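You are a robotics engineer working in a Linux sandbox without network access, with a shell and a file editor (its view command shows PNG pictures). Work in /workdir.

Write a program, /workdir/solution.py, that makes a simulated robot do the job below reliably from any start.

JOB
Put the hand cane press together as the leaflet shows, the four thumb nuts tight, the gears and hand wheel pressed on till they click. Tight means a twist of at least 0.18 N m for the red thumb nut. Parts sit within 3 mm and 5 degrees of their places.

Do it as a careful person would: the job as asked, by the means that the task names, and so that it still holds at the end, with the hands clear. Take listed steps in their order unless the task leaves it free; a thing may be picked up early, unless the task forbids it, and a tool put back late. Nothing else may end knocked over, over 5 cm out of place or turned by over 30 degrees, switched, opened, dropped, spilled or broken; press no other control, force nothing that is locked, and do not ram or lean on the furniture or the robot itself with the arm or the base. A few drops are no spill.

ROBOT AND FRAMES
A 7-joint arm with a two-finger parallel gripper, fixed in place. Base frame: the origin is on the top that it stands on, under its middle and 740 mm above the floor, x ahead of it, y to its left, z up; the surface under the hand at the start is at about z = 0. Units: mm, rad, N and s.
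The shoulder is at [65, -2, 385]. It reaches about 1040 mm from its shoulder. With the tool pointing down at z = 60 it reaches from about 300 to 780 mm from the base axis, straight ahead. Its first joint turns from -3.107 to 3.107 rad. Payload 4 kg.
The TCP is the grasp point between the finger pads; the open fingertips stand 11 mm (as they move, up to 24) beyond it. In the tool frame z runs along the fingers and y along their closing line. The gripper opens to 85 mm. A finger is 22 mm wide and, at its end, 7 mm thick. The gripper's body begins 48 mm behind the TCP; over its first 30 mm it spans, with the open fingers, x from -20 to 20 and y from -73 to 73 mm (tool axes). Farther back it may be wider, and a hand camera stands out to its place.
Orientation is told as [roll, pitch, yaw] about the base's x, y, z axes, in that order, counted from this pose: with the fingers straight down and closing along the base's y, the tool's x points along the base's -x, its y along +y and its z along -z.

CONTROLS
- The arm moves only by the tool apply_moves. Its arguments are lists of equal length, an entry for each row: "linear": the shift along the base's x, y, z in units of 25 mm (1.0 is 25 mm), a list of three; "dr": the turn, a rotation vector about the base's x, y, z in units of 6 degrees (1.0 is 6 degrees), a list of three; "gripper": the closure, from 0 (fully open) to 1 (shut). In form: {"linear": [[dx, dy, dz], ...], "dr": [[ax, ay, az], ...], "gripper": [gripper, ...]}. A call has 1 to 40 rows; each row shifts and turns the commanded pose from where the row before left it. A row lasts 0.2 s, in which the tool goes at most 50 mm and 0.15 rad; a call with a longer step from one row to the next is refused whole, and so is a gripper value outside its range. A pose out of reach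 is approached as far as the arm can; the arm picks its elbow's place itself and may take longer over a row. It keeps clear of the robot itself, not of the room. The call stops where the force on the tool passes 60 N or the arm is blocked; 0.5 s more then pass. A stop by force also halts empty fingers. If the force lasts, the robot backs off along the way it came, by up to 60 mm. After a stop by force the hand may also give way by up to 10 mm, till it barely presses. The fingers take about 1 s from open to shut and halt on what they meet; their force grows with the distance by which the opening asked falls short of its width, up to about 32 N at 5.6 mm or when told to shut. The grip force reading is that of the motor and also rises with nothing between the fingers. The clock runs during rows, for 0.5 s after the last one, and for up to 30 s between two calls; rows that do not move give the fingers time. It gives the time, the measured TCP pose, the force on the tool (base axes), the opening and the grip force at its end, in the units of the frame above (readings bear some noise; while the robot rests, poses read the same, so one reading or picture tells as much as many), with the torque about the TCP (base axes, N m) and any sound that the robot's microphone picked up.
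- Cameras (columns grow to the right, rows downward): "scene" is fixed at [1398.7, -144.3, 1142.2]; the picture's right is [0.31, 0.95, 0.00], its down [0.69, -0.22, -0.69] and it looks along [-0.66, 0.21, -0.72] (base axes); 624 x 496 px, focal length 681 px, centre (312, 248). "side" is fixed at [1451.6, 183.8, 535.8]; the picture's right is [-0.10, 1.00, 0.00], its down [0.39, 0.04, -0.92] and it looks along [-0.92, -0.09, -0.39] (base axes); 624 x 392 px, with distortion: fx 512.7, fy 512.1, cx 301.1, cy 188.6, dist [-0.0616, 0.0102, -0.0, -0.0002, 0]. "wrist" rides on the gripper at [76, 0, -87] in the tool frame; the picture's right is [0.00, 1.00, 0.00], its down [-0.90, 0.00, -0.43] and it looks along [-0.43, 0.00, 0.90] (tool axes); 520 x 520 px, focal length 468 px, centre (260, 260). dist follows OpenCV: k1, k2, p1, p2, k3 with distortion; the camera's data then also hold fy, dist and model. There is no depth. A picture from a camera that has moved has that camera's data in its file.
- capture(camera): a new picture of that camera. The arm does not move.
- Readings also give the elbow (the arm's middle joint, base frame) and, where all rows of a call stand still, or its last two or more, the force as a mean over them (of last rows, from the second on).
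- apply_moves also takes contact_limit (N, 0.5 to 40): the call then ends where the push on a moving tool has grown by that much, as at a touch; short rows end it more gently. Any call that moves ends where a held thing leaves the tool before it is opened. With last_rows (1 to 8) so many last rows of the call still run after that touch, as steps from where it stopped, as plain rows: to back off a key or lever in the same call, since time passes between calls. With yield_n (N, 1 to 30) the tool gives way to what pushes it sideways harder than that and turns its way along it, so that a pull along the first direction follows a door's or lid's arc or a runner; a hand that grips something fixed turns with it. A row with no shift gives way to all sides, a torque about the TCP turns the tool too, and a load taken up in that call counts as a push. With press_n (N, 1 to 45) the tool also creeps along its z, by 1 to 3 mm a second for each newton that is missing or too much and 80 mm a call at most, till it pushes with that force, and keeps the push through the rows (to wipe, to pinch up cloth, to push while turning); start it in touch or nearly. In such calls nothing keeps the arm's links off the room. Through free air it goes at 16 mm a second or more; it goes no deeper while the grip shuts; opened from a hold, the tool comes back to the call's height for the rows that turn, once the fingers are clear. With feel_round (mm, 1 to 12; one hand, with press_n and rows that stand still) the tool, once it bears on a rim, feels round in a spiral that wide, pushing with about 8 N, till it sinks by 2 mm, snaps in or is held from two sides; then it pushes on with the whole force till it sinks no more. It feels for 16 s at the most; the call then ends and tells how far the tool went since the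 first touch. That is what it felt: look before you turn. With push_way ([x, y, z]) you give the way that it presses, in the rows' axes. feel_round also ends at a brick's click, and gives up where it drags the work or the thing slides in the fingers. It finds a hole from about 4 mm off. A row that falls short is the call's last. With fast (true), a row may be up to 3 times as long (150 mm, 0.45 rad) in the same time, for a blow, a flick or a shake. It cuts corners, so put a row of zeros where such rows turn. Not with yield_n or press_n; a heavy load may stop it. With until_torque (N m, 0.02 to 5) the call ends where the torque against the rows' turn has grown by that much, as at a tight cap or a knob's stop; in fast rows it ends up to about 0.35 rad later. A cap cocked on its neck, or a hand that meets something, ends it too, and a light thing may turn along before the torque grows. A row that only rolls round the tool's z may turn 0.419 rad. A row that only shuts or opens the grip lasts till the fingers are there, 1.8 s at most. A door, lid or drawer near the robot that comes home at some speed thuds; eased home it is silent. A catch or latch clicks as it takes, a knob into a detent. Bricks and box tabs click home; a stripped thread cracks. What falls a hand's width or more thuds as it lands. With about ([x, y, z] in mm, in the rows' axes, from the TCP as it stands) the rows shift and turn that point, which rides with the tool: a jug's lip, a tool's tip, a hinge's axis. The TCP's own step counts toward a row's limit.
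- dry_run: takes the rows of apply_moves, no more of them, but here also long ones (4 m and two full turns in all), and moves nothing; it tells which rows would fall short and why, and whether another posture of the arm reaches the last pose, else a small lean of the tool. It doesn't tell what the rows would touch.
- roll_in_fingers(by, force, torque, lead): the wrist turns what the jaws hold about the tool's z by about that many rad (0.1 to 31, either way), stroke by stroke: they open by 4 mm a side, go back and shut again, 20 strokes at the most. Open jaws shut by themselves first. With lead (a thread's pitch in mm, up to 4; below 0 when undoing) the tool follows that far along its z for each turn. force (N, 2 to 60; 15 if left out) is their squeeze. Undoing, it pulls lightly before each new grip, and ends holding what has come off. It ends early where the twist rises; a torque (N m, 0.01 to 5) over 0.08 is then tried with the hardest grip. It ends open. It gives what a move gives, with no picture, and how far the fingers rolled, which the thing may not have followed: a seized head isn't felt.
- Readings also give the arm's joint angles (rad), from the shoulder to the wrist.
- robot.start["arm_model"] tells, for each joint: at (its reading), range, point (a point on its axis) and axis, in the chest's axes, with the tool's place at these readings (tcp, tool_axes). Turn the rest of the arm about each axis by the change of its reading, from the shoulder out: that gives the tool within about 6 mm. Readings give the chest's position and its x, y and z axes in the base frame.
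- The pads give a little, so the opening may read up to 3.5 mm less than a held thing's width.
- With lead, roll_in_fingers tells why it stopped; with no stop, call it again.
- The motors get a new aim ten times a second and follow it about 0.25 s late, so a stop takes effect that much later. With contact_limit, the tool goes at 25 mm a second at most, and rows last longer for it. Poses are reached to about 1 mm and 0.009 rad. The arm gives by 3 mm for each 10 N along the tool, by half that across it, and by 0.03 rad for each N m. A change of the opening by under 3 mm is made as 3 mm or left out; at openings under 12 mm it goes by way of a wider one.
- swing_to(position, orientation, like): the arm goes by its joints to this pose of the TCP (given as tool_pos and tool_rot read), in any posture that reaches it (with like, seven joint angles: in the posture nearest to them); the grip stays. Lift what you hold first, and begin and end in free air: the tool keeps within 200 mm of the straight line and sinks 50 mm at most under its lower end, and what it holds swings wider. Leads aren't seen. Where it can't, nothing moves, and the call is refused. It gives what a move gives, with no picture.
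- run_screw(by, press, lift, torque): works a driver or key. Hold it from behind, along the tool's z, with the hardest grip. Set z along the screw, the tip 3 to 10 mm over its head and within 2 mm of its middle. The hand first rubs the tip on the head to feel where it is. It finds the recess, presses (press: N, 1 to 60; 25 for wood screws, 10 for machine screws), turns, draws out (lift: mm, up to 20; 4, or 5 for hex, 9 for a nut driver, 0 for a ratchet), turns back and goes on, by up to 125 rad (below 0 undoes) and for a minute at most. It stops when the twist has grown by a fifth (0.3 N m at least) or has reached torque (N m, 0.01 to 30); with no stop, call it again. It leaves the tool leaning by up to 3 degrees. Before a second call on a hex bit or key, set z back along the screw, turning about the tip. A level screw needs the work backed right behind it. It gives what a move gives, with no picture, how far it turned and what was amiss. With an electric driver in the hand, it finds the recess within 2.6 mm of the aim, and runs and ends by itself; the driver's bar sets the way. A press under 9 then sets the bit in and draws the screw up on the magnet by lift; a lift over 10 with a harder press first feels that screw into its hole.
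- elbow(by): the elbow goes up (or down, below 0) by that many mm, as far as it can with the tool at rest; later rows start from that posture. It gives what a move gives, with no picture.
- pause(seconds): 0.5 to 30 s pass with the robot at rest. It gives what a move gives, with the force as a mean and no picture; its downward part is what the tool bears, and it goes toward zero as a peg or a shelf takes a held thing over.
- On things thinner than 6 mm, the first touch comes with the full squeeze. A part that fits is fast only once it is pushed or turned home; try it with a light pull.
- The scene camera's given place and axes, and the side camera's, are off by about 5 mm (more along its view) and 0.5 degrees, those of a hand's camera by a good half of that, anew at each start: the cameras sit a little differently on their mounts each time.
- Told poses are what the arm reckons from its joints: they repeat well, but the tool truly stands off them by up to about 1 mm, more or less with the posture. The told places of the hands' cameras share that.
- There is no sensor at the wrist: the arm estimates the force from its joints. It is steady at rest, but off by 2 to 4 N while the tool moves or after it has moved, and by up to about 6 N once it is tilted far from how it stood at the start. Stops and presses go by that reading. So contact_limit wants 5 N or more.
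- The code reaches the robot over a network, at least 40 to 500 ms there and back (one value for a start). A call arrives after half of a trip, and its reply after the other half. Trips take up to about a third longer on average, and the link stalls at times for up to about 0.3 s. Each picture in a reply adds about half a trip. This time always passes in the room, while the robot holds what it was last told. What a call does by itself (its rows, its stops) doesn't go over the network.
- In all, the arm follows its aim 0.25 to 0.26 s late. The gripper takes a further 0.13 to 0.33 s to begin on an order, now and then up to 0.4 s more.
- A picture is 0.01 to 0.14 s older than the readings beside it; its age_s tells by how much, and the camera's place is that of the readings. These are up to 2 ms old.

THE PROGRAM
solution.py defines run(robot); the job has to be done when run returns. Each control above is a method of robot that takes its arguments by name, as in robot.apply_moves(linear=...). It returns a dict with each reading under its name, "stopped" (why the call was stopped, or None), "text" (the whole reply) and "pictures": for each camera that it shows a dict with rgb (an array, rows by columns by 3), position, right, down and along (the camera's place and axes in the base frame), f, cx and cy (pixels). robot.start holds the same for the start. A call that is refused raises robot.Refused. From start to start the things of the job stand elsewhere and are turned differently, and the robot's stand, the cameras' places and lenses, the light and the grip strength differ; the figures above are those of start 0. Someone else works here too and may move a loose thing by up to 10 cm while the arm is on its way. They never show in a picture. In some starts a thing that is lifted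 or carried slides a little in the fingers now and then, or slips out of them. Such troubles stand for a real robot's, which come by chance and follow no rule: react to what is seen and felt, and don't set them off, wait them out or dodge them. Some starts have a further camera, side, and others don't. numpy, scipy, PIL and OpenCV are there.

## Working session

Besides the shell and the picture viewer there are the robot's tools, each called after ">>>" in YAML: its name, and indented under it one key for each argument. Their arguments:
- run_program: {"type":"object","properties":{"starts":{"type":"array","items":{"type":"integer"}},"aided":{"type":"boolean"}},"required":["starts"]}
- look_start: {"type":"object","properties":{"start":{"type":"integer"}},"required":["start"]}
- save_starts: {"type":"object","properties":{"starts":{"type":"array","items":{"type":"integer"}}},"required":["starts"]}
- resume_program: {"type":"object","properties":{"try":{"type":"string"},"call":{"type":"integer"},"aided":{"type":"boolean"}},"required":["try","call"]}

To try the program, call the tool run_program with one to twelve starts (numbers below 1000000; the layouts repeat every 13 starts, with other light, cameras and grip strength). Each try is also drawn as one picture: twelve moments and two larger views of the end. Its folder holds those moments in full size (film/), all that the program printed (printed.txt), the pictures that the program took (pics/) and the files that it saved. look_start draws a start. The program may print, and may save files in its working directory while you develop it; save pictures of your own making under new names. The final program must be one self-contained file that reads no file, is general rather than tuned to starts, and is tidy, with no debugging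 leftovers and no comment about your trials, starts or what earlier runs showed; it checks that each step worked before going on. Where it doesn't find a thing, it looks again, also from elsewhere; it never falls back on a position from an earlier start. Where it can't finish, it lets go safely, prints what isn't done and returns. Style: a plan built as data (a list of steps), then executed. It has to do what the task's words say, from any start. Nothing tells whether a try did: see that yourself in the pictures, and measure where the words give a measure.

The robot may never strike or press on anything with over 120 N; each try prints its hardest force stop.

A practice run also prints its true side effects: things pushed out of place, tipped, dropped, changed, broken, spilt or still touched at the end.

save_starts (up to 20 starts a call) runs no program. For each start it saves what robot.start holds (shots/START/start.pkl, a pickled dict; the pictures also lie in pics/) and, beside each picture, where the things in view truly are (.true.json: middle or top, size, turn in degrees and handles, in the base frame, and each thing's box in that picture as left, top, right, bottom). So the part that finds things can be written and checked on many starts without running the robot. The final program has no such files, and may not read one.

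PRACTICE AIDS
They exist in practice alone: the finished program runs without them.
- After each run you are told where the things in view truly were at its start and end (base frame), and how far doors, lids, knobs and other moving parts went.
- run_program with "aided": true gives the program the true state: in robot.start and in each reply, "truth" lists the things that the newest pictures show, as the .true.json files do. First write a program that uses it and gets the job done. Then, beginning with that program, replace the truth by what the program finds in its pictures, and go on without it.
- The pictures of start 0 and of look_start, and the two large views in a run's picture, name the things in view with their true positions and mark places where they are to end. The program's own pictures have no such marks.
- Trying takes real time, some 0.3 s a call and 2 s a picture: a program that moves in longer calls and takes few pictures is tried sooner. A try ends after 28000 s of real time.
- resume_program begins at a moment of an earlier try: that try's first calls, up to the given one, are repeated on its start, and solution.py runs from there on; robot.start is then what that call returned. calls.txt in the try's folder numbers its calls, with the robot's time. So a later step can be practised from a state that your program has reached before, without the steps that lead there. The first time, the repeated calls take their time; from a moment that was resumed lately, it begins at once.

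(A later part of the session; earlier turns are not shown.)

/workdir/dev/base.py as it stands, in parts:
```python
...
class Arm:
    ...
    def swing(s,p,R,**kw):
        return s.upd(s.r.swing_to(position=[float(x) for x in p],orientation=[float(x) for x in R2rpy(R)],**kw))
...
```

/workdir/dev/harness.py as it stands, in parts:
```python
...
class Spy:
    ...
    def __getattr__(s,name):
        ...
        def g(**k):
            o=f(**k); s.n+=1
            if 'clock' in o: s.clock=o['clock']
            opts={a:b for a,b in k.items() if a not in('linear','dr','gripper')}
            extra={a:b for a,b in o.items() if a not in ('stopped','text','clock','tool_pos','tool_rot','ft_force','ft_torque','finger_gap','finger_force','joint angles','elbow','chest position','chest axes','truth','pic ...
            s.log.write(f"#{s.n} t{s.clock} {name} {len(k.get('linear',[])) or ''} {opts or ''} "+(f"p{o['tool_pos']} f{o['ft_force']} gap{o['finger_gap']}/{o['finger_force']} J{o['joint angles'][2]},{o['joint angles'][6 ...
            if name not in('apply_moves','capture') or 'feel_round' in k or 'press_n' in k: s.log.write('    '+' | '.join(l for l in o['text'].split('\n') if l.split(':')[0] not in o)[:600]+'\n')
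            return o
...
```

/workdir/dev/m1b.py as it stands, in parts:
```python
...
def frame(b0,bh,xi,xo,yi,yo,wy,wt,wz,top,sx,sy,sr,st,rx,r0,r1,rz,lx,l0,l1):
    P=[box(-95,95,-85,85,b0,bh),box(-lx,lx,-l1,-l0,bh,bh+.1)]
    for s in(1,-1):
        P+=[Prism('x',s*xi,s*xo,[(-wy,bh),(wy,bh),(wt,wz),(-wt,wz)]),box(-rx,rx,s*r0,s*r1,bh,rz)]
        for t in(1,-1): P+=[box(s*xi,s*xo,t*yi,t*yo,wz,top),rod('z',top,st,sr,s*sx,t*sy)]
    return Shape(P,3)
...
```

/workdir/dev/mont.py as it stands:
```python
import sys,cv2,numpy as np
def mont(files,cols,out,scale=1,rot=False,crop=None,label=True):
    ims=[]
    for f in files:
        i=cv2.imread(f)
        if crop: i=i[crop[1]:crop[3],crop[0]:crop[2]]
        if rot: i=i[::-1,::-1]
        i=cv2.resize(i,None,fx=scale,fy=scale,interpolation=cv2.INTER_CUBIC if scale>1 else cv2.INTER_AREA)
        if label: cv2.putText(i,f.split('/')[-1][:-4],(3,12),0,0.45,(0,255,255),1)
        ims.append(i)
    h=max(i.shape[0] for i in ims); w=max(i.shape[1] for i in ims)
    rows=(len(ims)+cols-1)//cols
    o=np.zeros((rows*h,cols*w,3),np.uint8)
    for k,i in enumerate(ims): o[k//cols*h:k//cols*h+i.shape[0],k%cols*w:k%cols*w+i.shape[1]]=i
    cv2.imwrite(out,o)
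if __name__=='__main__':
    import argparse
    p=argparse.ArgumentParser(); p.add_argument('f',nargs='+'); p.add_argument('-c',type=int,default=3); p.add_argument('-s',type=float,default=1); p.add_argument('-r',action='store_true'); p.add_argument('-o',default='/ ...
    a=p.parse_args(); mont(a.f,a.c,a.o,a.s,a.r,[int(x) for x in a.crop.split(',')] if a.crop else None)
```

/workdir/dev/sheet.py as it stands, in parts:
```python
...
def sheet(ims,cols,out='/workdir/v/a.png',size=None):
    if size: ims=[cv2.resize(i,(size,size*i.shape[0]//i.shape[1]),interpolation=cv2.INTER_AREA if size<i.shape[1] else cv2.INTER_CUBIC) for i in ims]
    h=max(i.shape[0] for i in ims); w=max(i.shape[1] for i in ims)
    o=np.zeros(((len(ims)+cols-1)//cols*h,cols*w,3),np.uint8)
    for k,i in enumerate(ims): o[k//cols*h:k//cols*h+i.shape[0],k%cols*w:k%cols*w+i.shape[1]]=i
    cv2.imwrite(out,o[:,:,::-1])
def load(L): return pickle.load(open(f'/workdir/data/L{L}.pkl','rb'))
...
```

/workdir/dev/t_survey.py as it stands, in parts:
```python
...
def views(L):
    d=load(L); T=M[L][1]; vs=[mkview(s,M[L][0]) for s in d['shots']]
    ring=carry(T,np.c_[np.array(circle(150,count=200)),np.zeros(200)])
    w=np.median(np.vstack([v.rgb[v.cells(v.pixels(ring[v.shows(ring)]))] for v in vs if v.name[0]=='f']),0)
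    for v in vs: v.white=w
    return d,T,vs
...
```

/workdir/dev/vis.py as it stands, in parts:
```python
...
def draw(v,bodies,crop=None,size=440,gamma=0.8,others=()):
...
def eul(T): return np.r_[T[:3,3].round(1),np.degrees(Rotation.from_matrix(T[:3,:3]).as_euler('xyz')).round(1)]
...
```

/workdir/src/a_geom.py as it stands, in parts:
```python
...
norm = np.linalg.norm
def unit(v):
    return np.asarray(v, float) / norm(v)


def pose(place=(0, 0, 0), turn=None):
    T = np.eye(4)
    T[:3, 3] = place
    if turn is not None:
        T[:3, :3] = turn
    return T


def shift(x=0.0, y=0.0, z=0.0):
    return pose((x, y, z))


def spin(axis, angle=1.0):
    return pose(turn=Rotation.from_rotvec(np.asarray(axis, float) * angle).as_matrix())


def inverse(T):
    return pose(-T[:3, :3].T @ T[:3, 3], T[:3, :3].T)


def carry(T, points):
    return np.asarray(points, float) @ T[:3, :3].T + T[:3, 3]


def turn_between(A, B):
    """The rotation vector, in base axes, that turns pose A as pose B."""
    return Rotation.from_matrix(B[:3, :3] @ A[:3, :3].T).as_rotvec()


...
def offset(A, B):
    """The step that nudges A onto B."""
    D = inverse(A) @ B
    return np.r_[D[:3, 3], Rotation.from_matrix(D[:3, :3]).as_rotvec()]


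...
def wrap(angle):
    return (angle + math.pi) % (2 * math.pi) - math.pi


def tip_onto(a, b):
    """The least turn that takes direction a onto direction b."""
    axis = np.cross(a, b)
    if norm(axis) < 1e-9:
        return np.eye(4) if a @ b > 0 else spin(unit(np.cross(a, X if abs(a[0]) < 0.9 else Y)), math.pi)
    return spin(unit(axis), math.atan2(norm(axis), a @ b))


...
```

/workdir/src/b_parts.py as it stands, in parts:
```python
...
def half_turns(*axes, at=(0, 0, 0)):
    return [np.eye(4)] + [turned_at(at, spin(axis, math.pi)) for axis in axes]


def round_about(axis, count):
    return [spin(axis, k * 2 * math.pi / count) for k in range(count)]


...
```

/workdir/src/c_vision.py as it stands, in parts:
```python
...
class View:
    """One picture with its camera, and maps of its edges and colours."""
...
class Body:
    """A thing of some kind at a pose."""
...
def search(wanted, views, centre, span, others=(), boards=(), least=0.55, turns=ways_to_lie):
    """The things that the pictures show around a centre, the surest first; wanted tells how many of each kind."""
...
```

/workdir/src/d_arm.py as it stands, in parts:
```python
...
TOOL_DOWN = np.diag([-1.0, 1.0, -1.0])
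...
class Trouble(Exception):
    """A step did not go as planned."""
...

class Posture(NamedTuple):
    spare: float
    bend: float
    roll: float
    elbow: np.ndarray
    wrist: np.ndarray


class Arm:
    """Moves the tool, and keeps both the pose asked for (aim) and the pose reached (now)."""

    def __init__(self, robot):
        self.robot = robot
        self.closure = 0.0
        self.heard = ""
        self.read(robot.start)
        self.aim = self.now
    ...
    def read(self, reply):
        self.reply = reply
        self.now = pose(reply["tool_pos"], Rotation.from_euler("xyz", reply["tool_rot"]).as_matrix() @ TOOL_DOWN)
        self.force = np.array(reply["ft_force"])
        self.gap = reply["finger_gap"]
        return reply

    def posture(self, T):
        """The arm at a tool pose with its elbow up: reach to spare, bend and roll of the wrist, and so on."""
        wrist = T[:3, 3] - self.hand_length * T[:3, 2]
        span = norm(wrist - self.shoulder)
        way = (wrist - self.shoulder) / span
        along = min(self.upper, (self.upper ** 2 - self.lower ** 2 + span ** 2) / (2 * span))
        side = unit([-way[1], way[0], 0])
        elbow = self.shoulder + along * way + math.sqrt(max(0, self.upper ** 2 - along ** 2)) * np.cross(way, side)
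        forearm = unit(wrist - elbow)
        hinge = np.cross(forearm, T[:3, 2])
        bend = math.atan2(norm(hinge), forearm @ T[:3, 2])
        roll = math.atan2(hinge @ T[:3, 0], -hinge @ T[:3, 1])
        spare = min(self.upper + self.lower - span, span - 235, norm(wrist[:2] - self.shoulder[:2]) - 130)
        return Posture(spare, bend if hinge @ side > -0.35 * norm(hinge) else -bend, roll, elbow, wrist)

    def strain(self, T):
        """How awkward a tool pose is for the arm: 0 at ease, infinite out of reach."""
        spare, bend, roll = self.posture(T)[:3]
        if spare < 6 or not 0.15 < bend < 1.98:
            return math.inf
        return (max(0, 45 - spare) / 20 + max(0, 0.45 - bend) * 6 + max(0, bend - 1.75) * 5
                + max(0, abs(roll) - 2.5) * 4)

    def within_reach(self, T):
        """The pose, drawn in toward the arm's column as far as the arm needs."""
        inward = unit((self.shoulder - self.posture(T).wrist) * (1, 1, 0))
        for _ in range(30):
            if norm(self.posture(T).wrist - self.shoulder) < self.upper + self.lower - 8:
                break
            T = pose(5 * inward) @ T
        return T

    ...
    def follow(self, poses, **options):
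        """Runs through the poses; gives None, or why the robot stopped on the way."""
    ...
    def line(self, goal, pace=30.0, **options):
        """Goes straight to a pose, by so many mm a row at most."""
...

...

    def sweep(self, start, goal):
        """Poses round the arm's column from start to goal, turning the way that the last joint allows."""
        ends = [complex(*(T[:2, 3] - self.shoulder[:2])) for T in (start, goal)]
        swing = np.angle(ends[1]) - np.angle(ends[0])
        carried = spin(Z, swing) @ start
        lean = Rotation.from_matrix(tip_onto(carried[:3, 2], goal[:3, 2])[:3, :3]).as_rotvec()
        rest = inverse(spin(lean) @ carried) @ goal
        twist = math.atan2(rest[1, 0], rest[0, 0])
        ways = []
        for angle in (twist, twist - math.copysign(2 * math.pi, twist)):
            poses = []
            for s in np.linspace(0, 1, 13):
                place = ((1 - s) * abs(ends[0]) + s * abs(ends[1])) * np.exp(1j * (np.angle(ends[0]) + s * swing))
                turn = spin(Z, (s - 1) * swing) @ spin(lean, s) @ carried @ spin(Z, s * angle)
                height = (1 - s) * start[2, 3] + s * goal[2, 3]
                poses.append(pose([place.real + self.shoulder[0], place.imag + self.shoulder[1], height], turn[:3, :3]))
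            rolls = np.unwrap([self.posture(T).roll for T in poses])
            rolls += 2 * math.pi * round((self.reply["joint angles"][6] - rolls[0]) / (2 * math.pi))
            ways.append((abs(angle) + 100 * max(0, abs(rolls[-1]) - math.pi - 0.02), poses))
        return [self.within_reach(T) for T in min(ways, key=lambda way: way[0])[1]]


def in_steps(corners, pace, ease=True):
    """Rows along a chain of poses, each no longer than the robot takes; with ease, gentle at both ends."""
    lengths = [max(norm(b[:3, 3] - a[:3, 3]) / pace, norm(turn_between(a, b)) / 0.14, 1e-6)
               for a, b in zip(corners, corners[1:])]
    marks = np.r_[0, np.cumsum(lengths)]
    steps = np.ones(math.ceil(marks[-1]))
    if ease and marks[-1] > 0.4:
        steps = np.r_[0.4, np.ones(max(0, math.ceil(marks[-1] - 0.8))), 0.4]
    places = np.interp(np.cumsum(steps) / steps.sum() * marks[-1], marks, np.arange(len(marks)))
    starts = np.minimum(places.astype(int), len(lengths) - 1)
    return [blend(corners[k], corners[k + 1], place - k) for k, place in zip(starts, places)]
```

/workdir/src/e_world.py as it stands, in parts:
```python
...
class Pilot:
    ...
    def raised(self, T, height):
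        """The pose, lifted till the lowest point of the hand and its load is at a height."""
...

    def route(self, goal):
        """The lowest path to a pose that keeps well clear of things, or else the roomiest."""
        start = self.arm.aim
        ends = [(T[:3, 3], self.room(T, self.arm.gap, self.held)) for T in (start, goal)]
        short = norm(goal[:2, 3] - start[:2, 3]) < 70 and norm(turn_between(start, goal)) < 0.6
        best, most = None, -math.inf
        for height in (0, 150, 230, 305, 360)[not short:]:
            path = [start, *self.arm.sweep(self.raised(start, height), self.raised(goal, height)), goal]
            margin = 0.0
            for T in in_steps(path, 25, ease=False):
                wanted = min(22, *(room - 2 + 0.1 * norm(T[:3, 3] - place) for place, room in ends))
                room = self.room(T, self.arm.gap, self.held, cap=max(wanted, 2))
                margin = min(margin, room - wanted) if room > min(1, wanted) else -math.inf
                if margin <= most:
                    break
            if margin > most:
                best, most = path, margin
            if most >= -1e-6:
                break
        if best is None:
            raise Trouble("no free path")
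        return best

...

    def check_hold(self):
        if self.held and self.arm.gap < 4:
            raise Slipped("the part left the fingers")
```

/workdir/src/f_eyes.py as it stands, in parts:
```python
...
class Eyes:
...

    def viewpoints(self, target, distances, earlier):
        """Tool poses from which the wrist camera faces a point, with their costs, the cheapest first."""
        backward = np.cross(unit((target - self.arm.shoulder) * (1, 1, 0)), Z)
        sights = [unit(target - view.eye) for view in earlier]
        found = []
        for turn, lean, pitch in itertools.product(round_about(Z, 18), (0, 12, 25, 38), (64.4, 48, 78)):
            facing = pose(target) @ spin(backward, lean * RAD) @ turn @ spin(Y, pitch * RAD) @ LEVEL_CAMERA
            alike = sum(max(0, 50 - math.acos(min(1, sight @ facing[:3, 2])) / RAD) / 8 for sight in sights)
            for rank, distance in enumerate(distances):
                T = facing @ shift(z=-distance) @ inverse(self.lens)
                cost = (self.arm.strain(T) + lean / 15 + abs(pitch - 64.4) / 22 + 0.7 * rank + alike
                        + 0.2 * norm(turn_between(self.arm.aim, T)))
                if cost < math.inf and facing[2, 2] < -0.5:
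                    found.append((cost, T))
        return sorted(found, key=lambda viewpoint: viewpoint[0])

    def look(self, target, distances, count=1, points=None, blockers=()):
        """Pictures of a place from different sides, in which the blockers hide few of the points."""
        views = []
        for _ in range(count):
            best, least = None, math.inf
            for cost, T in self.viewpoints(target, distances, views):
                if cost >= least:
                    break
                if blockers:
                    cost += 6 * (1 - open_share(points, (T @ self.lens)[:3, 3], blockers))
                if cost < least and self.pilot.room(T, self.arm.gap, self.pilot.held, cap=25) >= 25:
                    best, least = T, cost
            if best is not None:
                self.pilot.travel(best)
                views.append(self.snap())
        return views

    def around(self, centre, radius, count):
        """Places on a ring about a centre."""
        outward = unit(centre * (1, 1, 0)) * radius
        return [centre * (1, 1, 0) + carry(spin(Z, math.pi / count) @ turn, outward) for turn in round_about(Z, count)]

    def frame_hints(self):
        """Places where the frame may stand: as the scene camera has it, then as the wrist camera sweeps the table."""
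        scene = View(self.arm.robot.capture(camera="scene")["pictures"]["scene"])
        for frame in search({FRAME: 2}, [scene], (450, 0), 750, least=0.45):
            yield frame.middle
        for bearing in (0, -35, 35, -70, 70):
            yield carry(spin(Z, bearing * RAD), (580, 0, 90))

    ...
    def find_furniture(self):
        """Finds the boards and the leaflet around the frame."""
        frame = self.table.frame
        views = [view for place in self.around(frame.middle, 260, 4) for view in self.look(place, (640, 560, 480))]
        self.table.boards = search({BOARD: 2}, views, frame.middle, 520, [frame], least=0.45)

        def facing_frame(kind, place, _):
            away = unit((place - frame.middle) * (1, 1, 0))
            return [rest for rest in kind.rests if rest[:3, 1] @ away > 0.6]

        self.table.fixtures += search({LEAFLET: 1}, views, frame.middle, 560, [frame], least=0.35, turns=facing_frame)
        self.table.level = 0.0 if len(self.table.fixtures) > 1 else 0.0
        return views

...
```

```bash
cd /workdir && cut -c1-230 runs/012_start0/log.txt; head -8 runs/012_start0/calls.txt | cut -c1-200; grep '>' runs/012_start2/log.txt | cut -c1-250; python dev/mont.py runs/012_start{0,2}/o*furn.jpg -c 1 -s 0.8
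```

```text
#1 t0.0 capture  {'camera': 'scene'} 
  > search [('frame', 1.03, [496.1, 243.7, -4.0, -0.0, 0.0, -106.6]), ('frame', 0.49, [-224.1, -222.9, -4.8, -0.0, -0.1, 95.6])] 1.3s
#2 t4.3 apply_moves 9  p[369.8, 243.5, 430.6] f[-1.2, 0.5, 0.6] gap85.1/0.1 J0.007,2.482  {"joints allow a turn about the tool's z of": [5.76, -0.524]}
#3 t4.3 capture  {'camera': 'wrist'} 
  > search [('frame', 0.91, [499.2, 235.0, -2.7, -0.0, 0.0, 73.5])] 0.4s
#4 t7.0 apply_moves 5  p[416.6, 265.1, 350.7] f[-0.9, 0.0, -0.2] gap85.1/0.0 J0.108,2.196  {"joints allow a turn about the tool's z of": [6.283, -1.047]}
#5 t7.0 capture  {'camera': 'wrist'} 
#6 t13.9 apply_moves 28  p[566.2, 179.0, 351.1] f[-0.3, 0.6, 0.9] gap85.1/0.1 J0.911,-0.641  {"joints allow a turn about the tool's z of": [2.793, -4.712]}
#7 t13.9 capture  {'camera': 'wrist'} 
#8 t18.1 apply_moves 15  p[543.0, 311.4, 351.0] f[1.1, 0.2, -0.2] gap85.1/0.0 J0.494,0.675  {"joints allow a turn about the tool's z of": [4.189, -2.618]}
#9 t18.1 capture  {'camera': 'wrist'} 
#10 t24.4 apply_moves 25  p[410.3, 135.2, 330.2] f[0.6, 0.2, 0.2] gap85.1/0.1 J1.569,-1.773  {"joints allow a turn about the tool's z of": [1.92, -5.411]}
#11 t24.4 capture  {'camera': 'wrist'} 
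  > frame [ 498.6  237.4    0.     0.     0.  -106.6] mount [ 1.741  0.401 -1.096 -0.     0.001 -0.001]
#12 t34.1 apply_moves 40  p[401.7, 404.1, 486.5] f[-2.0, 1.0, -0.3] gap85.1/0.0 J0.195,2.496  {"joints allow a turn about the tool's z of": [5.934, -0.698]}
#13 t35.5 apply_moves 3  p[397.7, 413.9, 492.2] f[-2.4, -0.2, -1.7] gap85.1/0.1 J0.148,2.653  {"joints allow a turn about the tool's z of": [6.109, -0.524]}
#14 t35.5 capture  {'camera': 'wrist'} 
#15 t42.0 apply_moves 12  p[66.0, 255.7, 491.9] f[-3.3, 0.2, 2.2] gap85.1/0.0 J-2.089,1.529  {"joints allow a turn about the tool's z of": [2.967, -2.269]}
#16 t42.0 capture  {'camera': 'wrist'} 
#17 t51.3 apply_moves 40  p[248.4, -30.2, 491.9] f[-2.3, -2.0, 0.9] gap85.1/0.0 J-2.512,-2.128  {"joints allow a turn about the tool's z of": [1.222, -6.283]}
#18 t53.7 apply_moves 8  p[223.8, -76.2, 492.5] f[-1.4, 1.0, 1.3] gap85.1/0.0 J-2.555,-2.731  {"joints allow a turn about the tool's z of": [0.524, -6.283]}
#19 t53.7 capture  {'camera': 'wrist'} 
#20 t57.4 apply_moves 12  p[591.1, 21.8, 491.6] f[-1.5, -0.3, 0.5] gap85.1/0.0 J-2.398,-2.21  {"joints allow a turn about the tool's z of": [0.873, -5.411]}
#21 t57.4 capture  {'camera': 'wrist'} 
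  > search [('board', 1.04, [258.4, 385.2, -1.4, 0.0, 0.0, 135.1]), ('board', 0.98, [669.8, -25.8, -0.9, 0.0, -0.0, 135.0])] 1.6s
  > search [('leaflet', 0.6, [765.4, 165.3, 0.4, -0.0, -0.0, -45.0])] 3.0s
#22 t57.4 capture  {'camera': 'scene'} 
#23 t71.1 apply_moves 40  p[226.9, 343.8, 368.4] f[-1.6, 1.1, 0.8] gap85.1/0.1 J-3.03,1.445  {'out of reach, approached as far as the arm can': "row 37 (row 37: the arm would meet the robot's body; short by 12.0 mm and 0.122 rad)"
#24 t72.2 apply_moves 5  p[227.0, 343.8, 368.4] f[-1.5, 1.2, 0.8] gap85.1/0.0 J-3.03,1.443  {'out of reach, approached as far as the arm can': "row 1 (row 1: the arm would meet the robot's body; short by 12.0 mm and 0.14 rad)", "j
1 0.2 s capture
2 4.3 s apply_moves
3 4.6 s capture
4 7.0 s apply_moves
5 7.3 s capture
6 13.9 s apply_moves
7 14.2 s capture
8 18.1 s apply_moves
  > search [('frame', 1.08, [581.9, -78.6, -3.3, -0.1, 0.1, 137.5]), ('frame', 0.47, [616.8, 829.4, -4.5, -0.0, -0.0, -45.0])] 1.0s
  > search [('frame', 0.95, [578.7, -87.7, -4.7, -0.0, -0.1, -42.5])] 0.5s
  > frame [576.8 -86.2   0.    0.    0.  -42.4] mount [ 0.322  1.229 -4.323  0.001  0.003  0.001]
  > search [('board', 0.96, [775.4, 130.7, -0.5, -0.0, 0.0, 44.8]), ('board', 0.84, [363.7, -280.0, -0.7, -0.0, -0.0, 45.0])] 1.4s
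  > search [('leaflet', 0.66, [464.7, 139.5, -1.8, -0.0, -0.0, 52.9])] 2.5s
  > search [('hand wheel', 0.96, [891.6, 141.3, 65.5, 0.0, 0.1, 44.8])] 3.6s
  > search [('pulp sieve', 0.99, [351.6, -171.8, 8.3, -0.2, -0.2, 44.7]), ('juice pan', 0.77, [254.1, -268.8, 6.9, 0.0, -0.1, 44.8])] 13.9s
  > search [('fluted roller', 0.94, [675.5, 208.8, 29.6, -0.0, -0.0, 44.9]), ('grooved roller', 0.92, [728.4, 155.2, 29.8, -0.0, 0.0, 44.9])] 4.6s
  > search [('yoke', 1.03, [580.6, -290.7, 5.0, 4.9, 9.5, 72.5]), ('yoke', 0.91, [437.1, -284.6, 7.2, 0.0, -0.3, 54.6])] 3.2s
  > search [('bronze bearing', 0.91, [293.8, -379.4, 7.1, -0.0, -0.8, 6.8]), ('brass gear', 0.91, [731.7, 46.3, 31.6, 0.1, -0.0, 44.2]), ('bronze bearing', 0.87, [458.6, -198.6, 7.2, 0.0, -0.1, 155.4])] 5.6s
  > search [('black pressure bearing', 0.94, [449.2, -358.5, 6.3, -0.4, 0.0, 44.6]), ('black pressure bearing', 0.93, [396.1, -305.0, 6.2, -0.1, 0.1, 44.7]), ('black gear', 0.9, [771.2, 84.9, 31.0, -9.2, 0.2, 44.3])] 5.1s
  > search [('thumb nut', 1.11, [809.2, 136.7, 7.4, -0.1, 0.7, 1.8]), ('thumb nut', 1.1, [848.4, 85.4, 7.6, 0.1, -0.6, 4.8]), ('thumb nut', 1.09, [683.5, 34.8, 5.0, -12.3, -44.2, 62.3]), ('thumb nut', 1.08, [786.0, -75.2, 1.2, 12.5, -10.1, -3.5])] 2.
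  > search [('white spacer bearing', 0.82, [329.2, -331.3, 8.4, 0.2, 0.2, 128.8]), ('white spacer bearing', 0.71, [419.6, -413.6, 8.2, -0.1, 0.2, 112.6])] 27.1s
```

View /workdir/v/a.png

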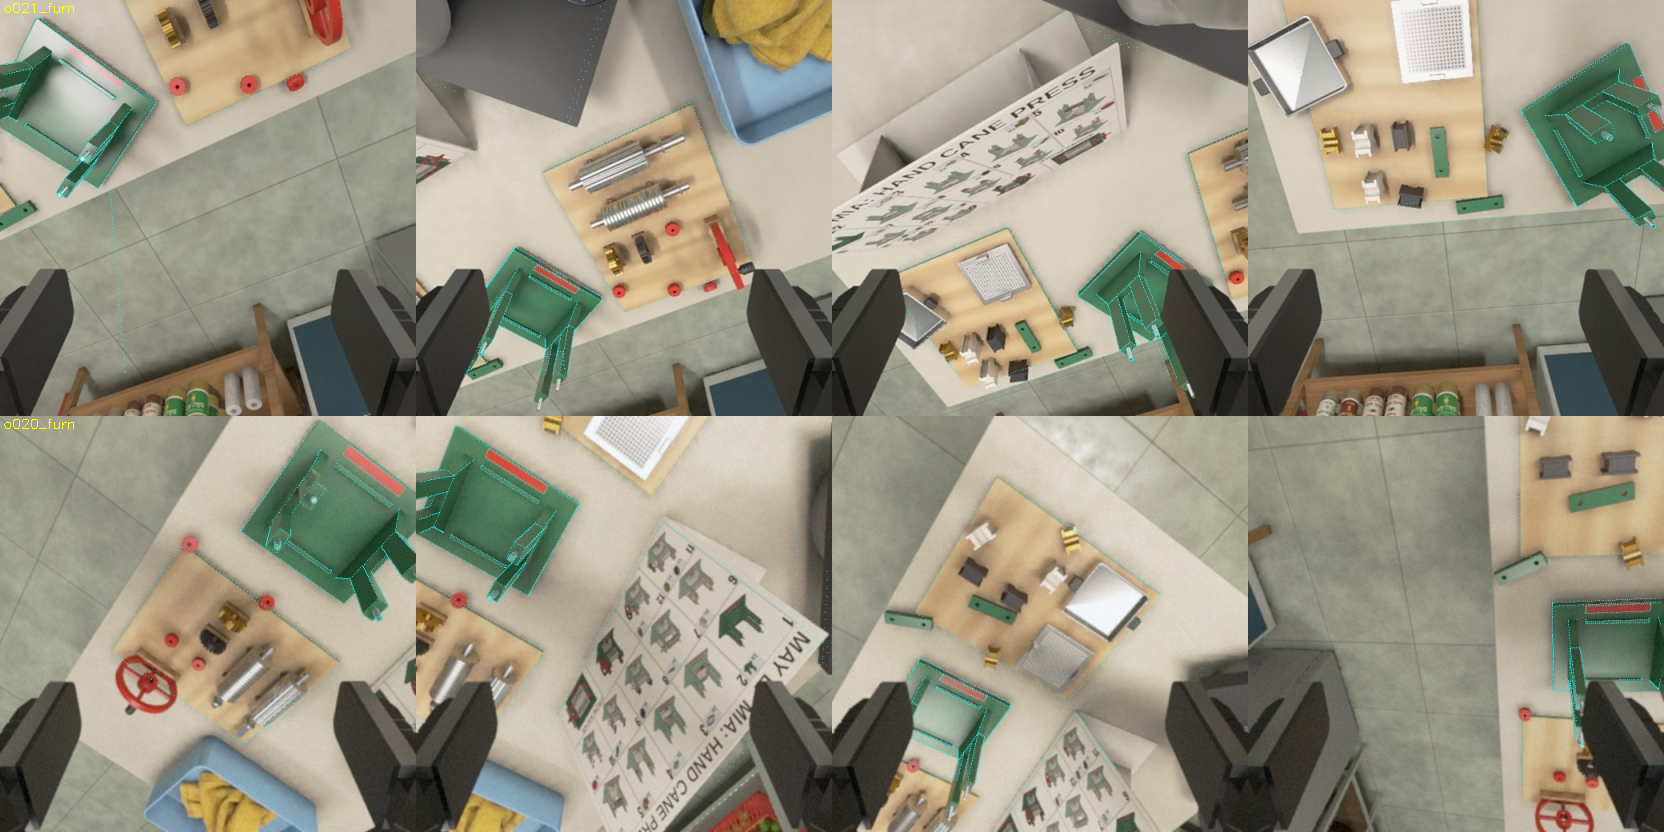

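```bash
cd /workdir && cp solution.py dev/s_survey.py && python - <<'EOF'
import pickle,numpy as np
np.set_printoptions(suppress=True,linewidth=160)
d=pickle.load(open('data/L0.pkl','rb')); m=d['start']['arm_model']
for k,v in m.items(): print(k,np.round(v,3).tolist() if not isinstance(v,str) else v)
print(d['start']['text'][-900:])
EOF
cat > solution.py <<'EOF'
import sys; sys.path.insert(0,'/workdir/dev')
import harness as H
from harness import *
def joints(a,T):
    p=a.posture(T); up=unit(p.elbow-a.shoulder); fo=unit(p.wrist-p.elbow); w=p.wrist-a.shoulder
    side=unit([-w[1],w[0],0]); hinge=np.cross(fo,T[:3,2])
    return [math.atan2(w[1],w[0]),math.atan2(up@np.cross(side,Z),up[2]),0.0,math.acos(up@fo),-math.atan2(np.cross(side,hinge)@fo,side@hinge),abs(p.bend),p.roll]
def run(robot):
    a=Arm(robot)
    def pr(n): print(n,a.reply['clock'],a.reply['joint angles'],np.round(joints(a,a.now),2).tolist(),a.reply['stopped'])
    pr('start')
    a.follow([a.aim@spin(Z,-0.4*k) for k in range(1,9)]+[a.aim@spin(Z,-3.2)]); pr('roll-')
    a.follow([a.aim@spin(Z,0.14*k) for k in range(1,21)]); pr('roll+ slow')
    for p,yaw,tilt in (((600,100,400),2.0,0),((500,300,400),-2,0.5),((700,-100,350),0.5,-0.5),((300,300,400),3,0.3)):
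        T=pose(p)@spin(Z,yaw)@spin(X,tilt)@pose(turn=TOOL_DOWN); q=joints(a,T)
        try:
            o=robot.swing_to(position=list(p),orientation=Rotation.from_matrix(T[:3,:3]@TOOL_DOWN).as_euler('xyz').tolist(),like=q); a.read(o); a.aim=T
            pr('swing'); print('   ',offset(a.now,T).round(3))
            a.line(shift(z=-100)@T); pr('  down'); print('   ',offset(a.now,a.aim).round(3))
        except robot.Refused as e: print('refused',np.round(q,2),e)
    print(o['text'][:150],'...',o['text'][-400:])
EOF
```

```text
at [-0.889, 0.892, -1.794, 1.726, 0.865, 1.644, 2.197]
range [[-3.054, 3.054], [-2.199, 2.199], [-3.054, 3.054], [0.035, 2.531], [-3.054, 3.054], [-2.042, 2.042], [-3.054, 3.054]]
point [[60.0, 0.0, -128.3], [55.8, -3.4, 0.0], [154.1, -134.5, 132.1], [253.9, -259.5, 269.0], [372.3, -89.0, 289.0], [434.2, -3.4, 296.7], [434.0, -3.3, 129.2]]
axis [[0.0, 0.0, 1.0], [0.776, 0.631, 0.0], [-0.491, 0.604, -0.628], [-0.558, 0.336, 0.759], [-0.585, -0.808, -0.073], [-0.81, 0.587, 0.0], [0.0, 0.0, 1.0]]Traceback (most recent call last):
  File "<stdin>", line 4, in <module>
    return _wrapfunc(a, 'round', decimals=decimals, out=out)
    return _wrapit(obj, method, *args, **kwds)
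    result = getattr(arr, method)(*args, **kwds)
numpy._core._exceptions._UFuncOutputCastingError: Cannot cast ufunc 'multiply' output from dtype('float64') to dtype('bool') with casting rule 'same_kind'
```

>>> run_program:
  starts: [0]

```text
start 0: the program ran to its end; ended at 42 s after 10 calls; force stops 0; side effects: none; picture: runs/013_start0/film.png
truly, at the start (base frame, mm): green cane press frame middle [498.0, 237.0, 95.0], turned -107.0 degrees; steel juice pan middle [708.0, -159.0, 20.0], turned 64.0 degrees; pulp sieve middle [561.0, -38.0, 19.0], turned 135.0 degrees; bronze bearing middle [771.0, -71.0, 18.0], turned 135.0 degrees; white spacer bearing middle [732.0, -32.0, 31.0], turned 135.0 degrees; black pressure bearing middle [693.0, 7.0, 27.0], turned 135.0 degrees; green yoke middle [680.0, 69.0, 14.0], turned 135.0 degrees; bronze bearing middle [609.0, 122.0, 14.0], turned -69.0 degrees; white spacer bearing middle [785.0, 21.0, 31.0], turned 135.0 degrees; black pressure bearing middle [763.0, 77.0, 27.0], turned 30.0 degrees; green yoke middle [710.0, 180.0, 6.0], turned -131.0 degrees; grooved short roller middle [228.0, 345.0, 30.0], turned -136.0 degrees; fluted long roller middle [167.0, 299.0, 30.0], turned -134.0 degrees; red thumb nut middle [255.0, 417.0, 16.0], turned -111.0 degrees; red thumb nut middle [410.0, 376.0, 16.0], turned -24.0 degrees; red thumb nut middle [347.0, 534.0, 11.0], turned 180.0 degrees
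truly, at the end (base frame, mm): green cane press frame middle [498.0, 237.0, 95.0], turned -107.0 degrees; steel juice pan middle [708.0, -159.0, 20.0], turned 64.0 degrees; pulp sieve middle [561.0, -38.0, 19.0], turned 135.0 degrees; bronze bearing middle [771.0, -71.0, 18.0], turned 135.0 degrees; white spacer bearing middle [732.0, -32.0, 31.0], turned 135.0 degrees; black pressure bearing middle [693.0, 7.0, 27.0], turned 135.0 degrees; green yoke middle [680.0, 69.0, 14.0], turned 135.0 degrees; bronze bearing middle [609.0, 122.0, 14.0], turned -69.0 degrees; white spacer bearing middle [785.0, 21.0, 31.0], turned 135.0 degrees; black pressure bearing middle [763.0, 77.0, 27.0], turned 30.0 degrees; green yoke middle [710.0, 180.0, 6.0], turned -131.0 degrees; grooved short roller middle [228.0, 345.0, 30.0], turned -136.0 degrees; fluted long roller middle [167.0, 299.0, 30.0], turned -134.0 degrees; red thumb nut middle [255.0, 417.0, 16.0], turned -111.0 degrees; red thumb nut middle [410.0, 376.0, 16.0], turned -24.0 degrees; red thumb nut middle [347.0, 534.0, 11.0], turned 180.0 degrees
start 0.0 [1.185, 0.356, -0.105, 1.648, 0.04, 1.14, 1.841] [1.26, 0.35, 0.0, 1.65, -0.0, 1.14, 1.88] None
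roll- 2.8 [0.63, 1.314, -2.091, 1.634, 1.25, 2.051, 3.06] [1.27, 0.35, 0.0, 1.66, -0.0, 1.13, -2.08] None
roll+ slow 7.6 [0.494, 0.768, -1.407, 1.623, 0.766, 1.421, 0.689] [1.27, 0.35, 0.0, 1.65, -0.0, 1.14, 1.41] None
swing 14.4 [0.178, 0.597, -0.01, 1.049, 0.009, 1.497, -1.325] [0.19, 0.6, 0.0, 1.05, 0.0, 1.5, -1.32] None
    [-0.091 -0.042  0.099  0.004 -0.004  0.004]
  down 16.3 [0.18, 0.653, -0.005, 1.274, 0.007, 1.218, -1.323] [0.19, 0.65, 0.0, 1.27, 0.0, 1.22, -1.32] None
    [-0.084  0.181  0.     0.004 -0.003  0.006]
swing 21.3 [0.855, 0.428, -0.014, 1.45, 0.529, 1.175, 0.084] [0.87, 0.43, 0.0, 1.45, 0.52, 1.17, 0.08] None
    [ 0.104 -0.525 -0.058 -0.002  0.002 -0.004]
  down 23.1 [0.876, 0.532, 0.012, 1.632, 0.602, 0.93, -0.082] [0.87, 0.53, 0.0, 1.63, 0.61, 0.94, -0.09] None
    [-0.251  0.875  0.249 -0.002  0.004 -0.003]
swing 32.1 [0.087, 0.689, 0.068, 1.164, 0.454, 1.1, -2.85] [0.05, 0.69, 0.0, 1.16, 0.5, 1.11, -2.88] None
    [-0.255 -0.562 -0.264  0.001 -0.002  0.   ]
  down 33.8 [0.162, 0.792, 0.209, 1.318, 0.398, 0.848, -2.909] [0.05, 0.79, 0.0, 1.31, 0.59, 0.9, -3.04] None
    [-0.143  0.135 -0.302 -0.001 -0.002  0.   ]
swing 39.8 [0.972, 0.393, -0.031, 1.428, 0.134, 1.595, -1.159] [1.0, 0.39, 0.0, 1.43, 0.12, 1.59, -1.15] None
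    [ 0.198 -0.026 -0.009  0.     0.001  0.003]
  down 41.6 [0.97, 0.487, -0.031, 1.625, 0.143, 1.311, -1.199] [0.99, 0.48, 0.0, 1.63, 0.13, 1.31, -1.19] None
    [-0.368 -0.344 -0.42   0.002  0.002  0.002]
clock: 39.8
tool_pos: [299.8, 300.0, 400.0]
tool_rot: [0.3, -0.002, 3.002]
ft_force: [-0.4, 3.3, -0.3]
ft_torque: [-0.4, -0.03, 0.0]
finger_gap: 85.1
 ... clock: 39.8
tool_pos: [299.8, 300.0, 400.0]
tool_rot: [0.3, -0.002, 3.002]
ft_force: [-0.4, 3.3, -0.3]
ft_torque: [-0.4, -0.03, 0.0]
finger_gap: 85.1
finger_force: 0.0
joint angles: [0.972, 0.393, -0.031, 1.428, 0.134, 1.595, -1.159]
elbow: [154.9, 129.9, 774.1]
chest position: [0.0, 0.1, 384.6]
chest axes: [[1.0, 0.0, 0.0], [0.0, 1.0, 0.0], [0.0, 0.0, 1.0]]
```

```bash
cd /workdir
python - <<'EOF'
p='src/d_arm.py'; s=open(p).read()
a=s.index('class Posture'); b=s.index('class Arm')
s=s[:a]+'''class Posture(NamedTuple):
    joints: np.ndarray
    spare: float
    elbow: np.ndarray
    wrist: np.ndarray


'''+s[b:]
a=s.index('    def posture'); b=s.index('    def within_reach')
s=s[:a]+'''    def posture(self, T):
        """The arm at a tool pose with its elbow up, and how much reach it has to spare there."""
        wrist = T[:3, 3] - self.hand_length * T[:3, 2]
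        span = norm(wrist - self.shoulder)
        way = (wrist - self.shoulder) / span
        along = min(self.upper, (self.upper ** 2 - self.lower ** 2 + span ** 2) / (2 * span))
        side = unit([-way[1], way[0], 0])
        upper = along * way + math.sqrt(max(0, self.upper ** 2 - along ** 2)) * np.cross(way, side)
        forearm = unit(span * way - upper)
        hinge = np.cross(forearm, T[:3, 2])
        joints = [math.atan2(way[1], way[0]), angle_about(side, Z, upper), 0, angle_about(side, upper, forearm),
                  angle_about(forearm, hinge, side), math.atan2(norm(hinge), forearm @ T[:3, 2]),
                  math.atan2(hinge @ T[:3, 0], -hinge @ T[:3, 1])]
        spare = min(self.upper + self.lower - span, span - 235, norm(wrist[:2] - self.shoulder[:2]) - 130)
        return Posture(np.array(joints), spare, self.shoulder + upper, wrist)

    def tool_at(self, joints):
        T = pose(self.shoulder)
        for roll, bend, length in zip(joints[::2] * (1, -1, -1, -1), joints[1::2], (self.upper, self.lower, self.hand_length)):
            T = T @ spin(Z, roll) @ spin(Y, bend) @ shift(z=length)
        return T @ spin(Z, math.pi - joints[6])

    def strain(self, T):
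        """How awkward a tool pose is for the arm: 0 at ease, infinite out of reach."""
        joints, spare = self.posture(T)[:2]
        twist, bend, roll = abs(joints[4:])
        if spare < 6 or twist > 1.9 or not 0.15 < bend < 1.98:
            return math.inf
        return max(0, 45 - spare) / 20 + max(0, 0.45 - bend) * 6 + max(0, bend - 1.75) * 5 + max(0, roll - 2.5) * 4

'''+s[b:]
a=s.index('    def sweep'); b=s.index('def in_steps')
s=s[:a]+'''    def swing(self, T):
        """Goes by the joints to a tool pose with the elbow up; gives None, or why the robot stopped on the way."""
        turn = Rotation.from_matrix(T[:3, :3] @ TOOL_DOWN).as_euler("xyz")
        like = np.clip(self.posture(T).joints, -3, 3)
        stopped = self.read(self.robot.swing_to(position=T[:3, 3].tolist(), orientation=turn.tolist(), like=like.tolist()))["stopped"]
        self.aim = self.now if stopped else T
        return stopped


'''+s[b:]
s=s.replace('''        self.gap = reply["finger_gap"]
''','''        self.gap = reply["finger_gap"]
        self.joints = np.array(reply["joint angles"])
''')
open(p,'w').write(s)
p='src/a_geom.py'; s=open(p).read()
s=s.replace('''def tip_onto''','''def angle_about(axis, a, b):
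    """The turn about an axis from direction a to direction b, both across that axis."""
    return math.atan2(np.cross(a, b) @ axis, a @ b)


def tip_onto''')
open(p,'w').write(s)
p='src/e_world.py'; s=open(p).read()
a=s.index('    def route'); b=s.index('    def check_hold')
s=s[:a]+'''    def swing_path(self, start, goal):
        """The tool's poses as the joints go evenly from one pose to another."""
        first, last = (self.arm.posture(T).joints for T in (start, goal))
        first[6] = self.arm.joints[6] + wrap(first[6] - self.arm.joints[6])
        return [start, *(self.arm.tool_at(joints) for joints in np.linspace(first, last, 13)[1:-1]), goal]

    def margin(self, path, least):
        """By how much a path falls short of keeping well clear of things; the count ends once it is under least."""
        ends = [(T[:3, 3], self.room(T, self.arm.gap, self.held)) for T in (path[0], path[-1])]
        margin = 0.0
        for T in in_steps(path, 25, ease=False):
            wanted = min(25, *(room - 2 + 0.1 * norm(T[:3, 3] - place) for place, room in ends))
            room = self.room(T, self.arm.gap, self.held, cap=max(wanted, 2))
            margin = min(margin, room - wanted) if room > min(1, wanted) else -math.inf
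            if margin <= least:
                break
        return margin

    def travel(self, goal):
        """Goes to a pose: straight if it is near, else by the lowest swing that keeps clear, or the roomiest."""
        start = self.arm.aim
        if norm(goal[:2, 3] - start[:2, 3]) < 80 and norm(turn_between(start, goal)) < 0.4 and self.margin([start, goal], -1) == 0:
            return self.go(goal)
        best, most = None, -math.inf
        for height in (150, 190, 230, 305, 360):
            path = self.swing_path(self.raised(start, height), self.raised(goal, height))
            margin = self.margin([start, *path, goal], most)
            if margin > most:
                best, most = path, margin
            if most == 0:
                break
        if best is None:
            raise Trouble("no free path")
        self.go(best[0], rest=False)
        sweep = abs(self.arm.posture(best[-1]).joints[0] - self.arm.joints[0])
        stride = 12 // min(4, 1 + int(sweep / 1.1))
        for T in best[stride::stride]:
            self.arrive(self.arm.swing(T), T)
        self.go(goal)

    def go(self, goal, pace=35.0, rest=True):
        """Goes straight to a pose through free air."""
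        if rest or not np.allclose(goal, self.arm.aim):
            self.arrive(self.arm.follow(in_steps([self.arm.aim, goal], pace) + [goal] * rest), goal)

    def arrive(self, stopped, goal):
        """Checks that the tool and its load have got to a pose."""
        self.check_hold()
        miss = offset(self.arm.now, goal)
        if stopped or norm(miss[:3]) > 8 or norm(miss[3:]) > 0.06:
            self.arm.aim = self.arm.now
            raise Trouble(stopped or "the arm fell short")

'''+s[b:]
open(p,'w').write(s)
EOF
sed -i "s/'chest axes','truth','pictures')}/'chest axes','truth','pictures') and 'joints allow' not in a}/; s/opts={a:b for a,b in k.items() if a not in('linear','dr','gripper')}/opts={a:b for a,b in k.items() if a not in('linear','dr','gripper','position','orientation','like')}/; s/if name not in('apply_moves','capture') or/if name not in('apply_moves','capture','swing_to') or/" dev/harness.py
cat > dev/t_leaf.py <<'EOF'
import sys; sys.path.insert(0,'/workdir/dev')
from t_survey import *
ims=[]
for L in LS:
    d,T,vs=views(L); fr=Body(FRAME,T); t=time.time()
    v=View(d['start']['pictures']['scene'])
    f=search({FRAME:1},[v],(450,0),750)[0]
    G=min((T@h for h in half_turns(Z)),key=lambda G:norm(turn_between(G,f.T)))
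    v.camera=pose(G[:3,3]-f.T[:3,3])@v.camera
    def facing(kind,place,_):
        away=unit((place-fr.middle)*(1,1,0)); return [r for r in kind.rests if r[:3,1]@away>0.6]
    r=search({LEAFLET:2},[v],fr.middle,450,[fr],least=0.2,turns=facing)
    print(L,[(round(float(b.rating),2),eul(inverse(b.T)@T)[[0,1,2]].tolist(),eul(b.T)[5]) for b in r],round(time.time()-t,1))
    ims.append(draw(v,r[:1]+[fr],size=480))
sheet(ims,4)
EOF
python dev/t_leaf.py
```

```text
0 [(0.88, [133.1, -303.1, 5.0], np.float64(139.5)), (0.74, [-470.2, -102.9, 0.1], np.float64(-41.5))] 1.3
1 [(0.69, [-81.2, -171.0, 0.3], np.float64(-0.3)), (0.55, [129.2, -91.8, -0.0], np.float64(112.1))] 1.1
2 [(0.68, [367.1, -81.4, 0.2], np.float64(-134.3)), (0.67, [-83.9, -210.9, -0.8], np.float64(53.4))] 1.5
3 [(0.71, [-129.0, -203.4, 0.1], np.float64(46.9)), (0.62, [-365.1, -152.3, -0.3], np.float64(-134.9))] 1.4
4 [(0.75, [-60.8, -292.7, -0.0], np.float64(44.1)), (0.62, [-153.4, -491.0, -0.0], np.float64(135.4))] 1.4
5 [(0.73, [-11.3, -229.9, -0.5], np.float64(94.5)), (0.61, [-147.1, -300.4, -0.3], np.float64(50.3))] 1.5
6 [(0.84, [-61.9, -221.5, -0.4], np.float64(97.1)), (0.69, [-34.7, -148.2, -0.3], np.float64(44.5))] 1.2
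7 [(0.88, [-42.2, -162.5, 8.9], np.float64(48.6)), (0.53, [349.0, -226.4, 0.4], np.float64(-95.9))] 1.3
8 [(0.89, [25.0, -254.4, 0.1], np.float64(90.0)), (0.64, [115.6, -93.6, 0.1], np.float64(-90.3))] 1.5
9 [(0.87, [66.0, -232.8, 6.0], np.float64(51.2)), (0.45, [39.1, -111.3, 0.0], np.float64(-158.1))] 1.8
10 [(0.79, [-556.1, -312.1, 0.0], np.float64(179.0)), (0.72, [3.8, -224.7, 1.0], np.float64(-1.2))] 1.2
12 [(0.66, [-47.5, -163.4, 0.3], np.float64(111.8)), (0.65, [11.8, -226.3, 1.9], np.float64(-7.8))] 1.8
```

View /workdir/v/a.png

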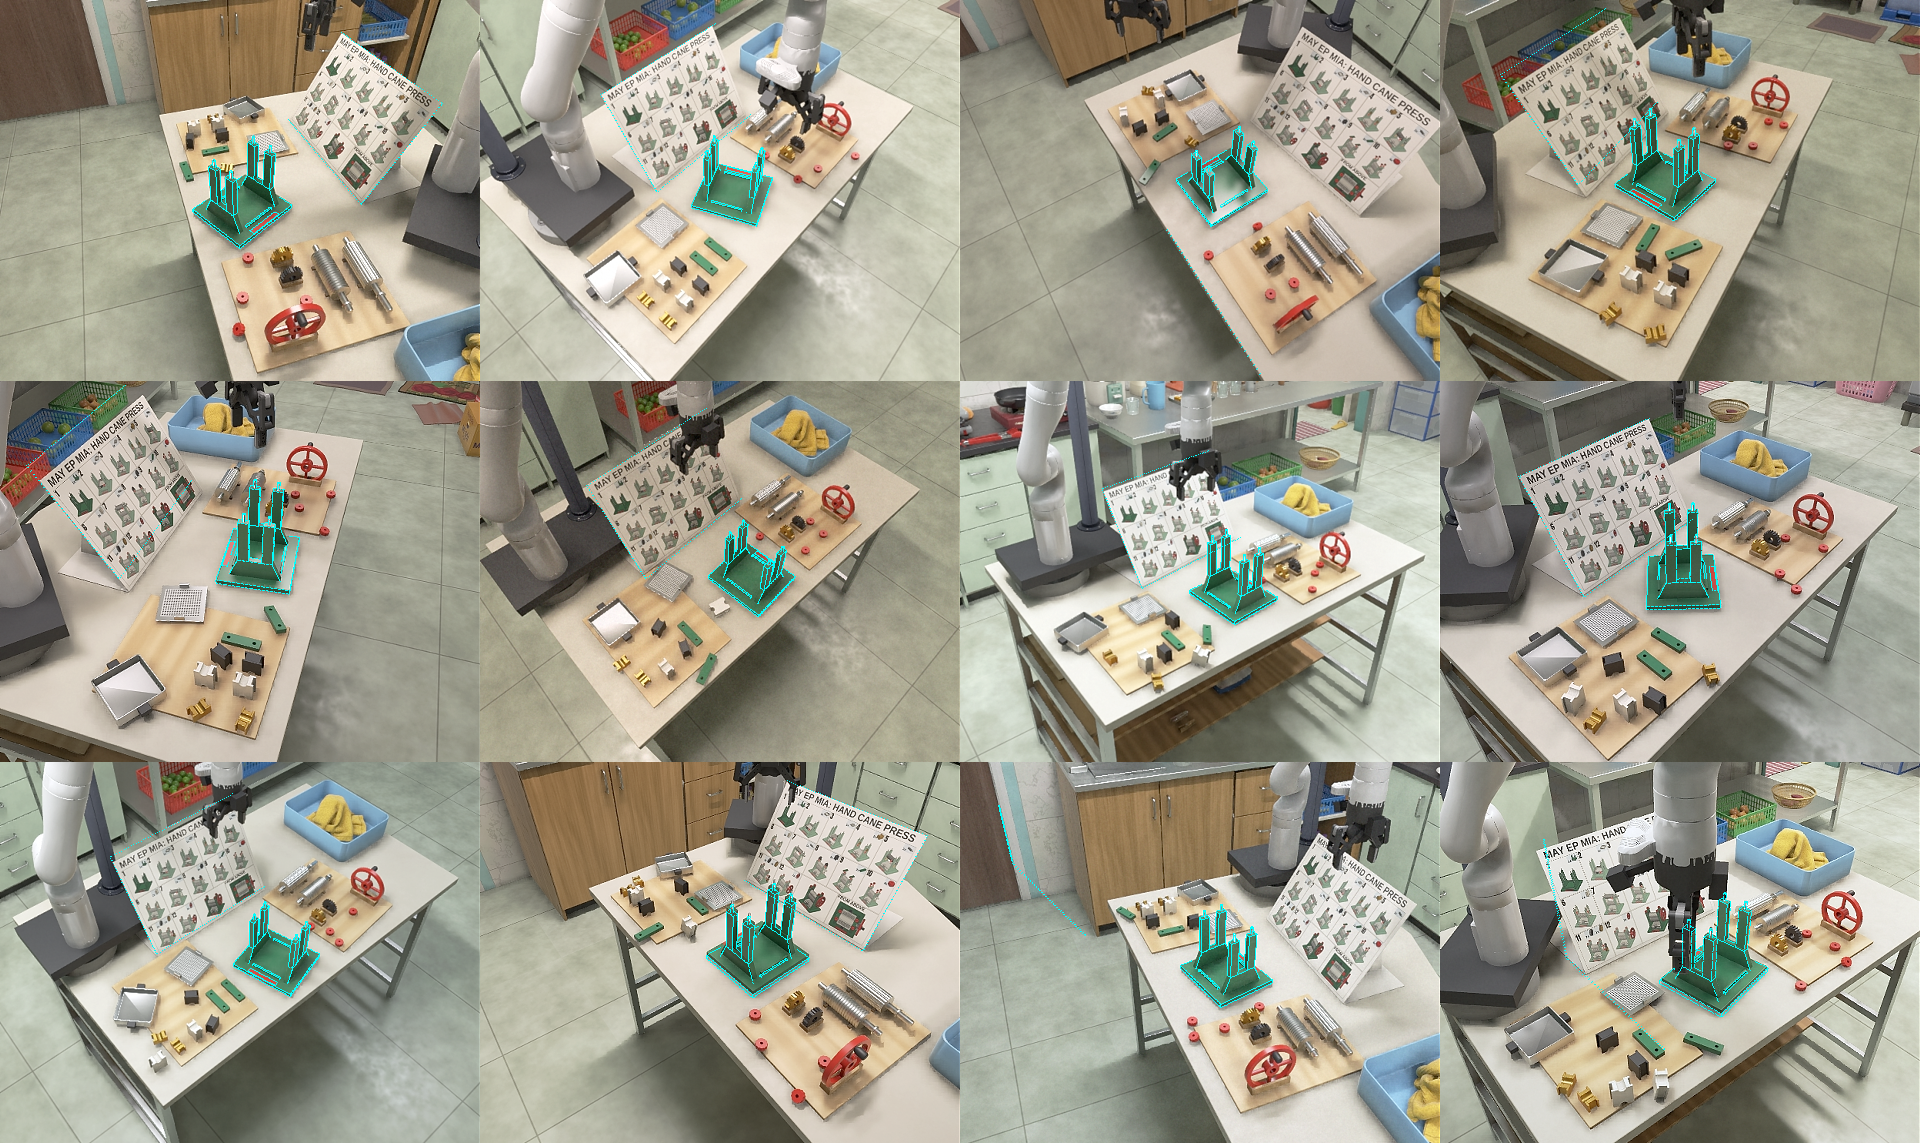

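```bash
cd /workdir && python - <<'EOF'
p='src/f_eyes.py'; s=open(p).read()
s=s.replace('''    def viewpoints(self, target, distances, earlier):
''','''    def viewpoints(self, target, distances, earlier, toward):
''')
s=s.replace('''            for rank, distance in enumerate(distances):
                T = facing''','''            astray = 0 if toward is None else 8 * norm(facing[:3, 2] - toward)
            for rank, distance in enumerate(distances):
                T = facing''')
s=s.replace("0.7 * rank + alike\n","0.7 * rank + alike + astray\n")
s=s.replace("def look(self, target, distances, count=1, points=None, blockers=()):","def look(self, target, distances, count=1, points=None, blockers=(), toward=None):")
s=s.replace("self.viewpoints(target, distances, views)","self.viewpoints(target, distances, views, toward)")
a=s.index('    def around'); b=s.index('    def frame_hints')
s=s[:a]+s[b:]
s=s.replace('''        views = [view for place in self.around(frame.middle, 260, 4) for view in self.look(place, (640, 560, 480))]
''','''        views = []
        for turn in round_about(Z, 6):
            way = carry(turn, -unit(frame.T[:3, 3]))
            views += self.look(frame.T[:3, 3] + 290 * way + 60 * Z, (640, 560, 480), toward=unit(way - 1.5 * Z))
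''')
open(p,'w').write(s)
EOF
cp dev/s_survey.py solution.py
```

```text
(no output)
```

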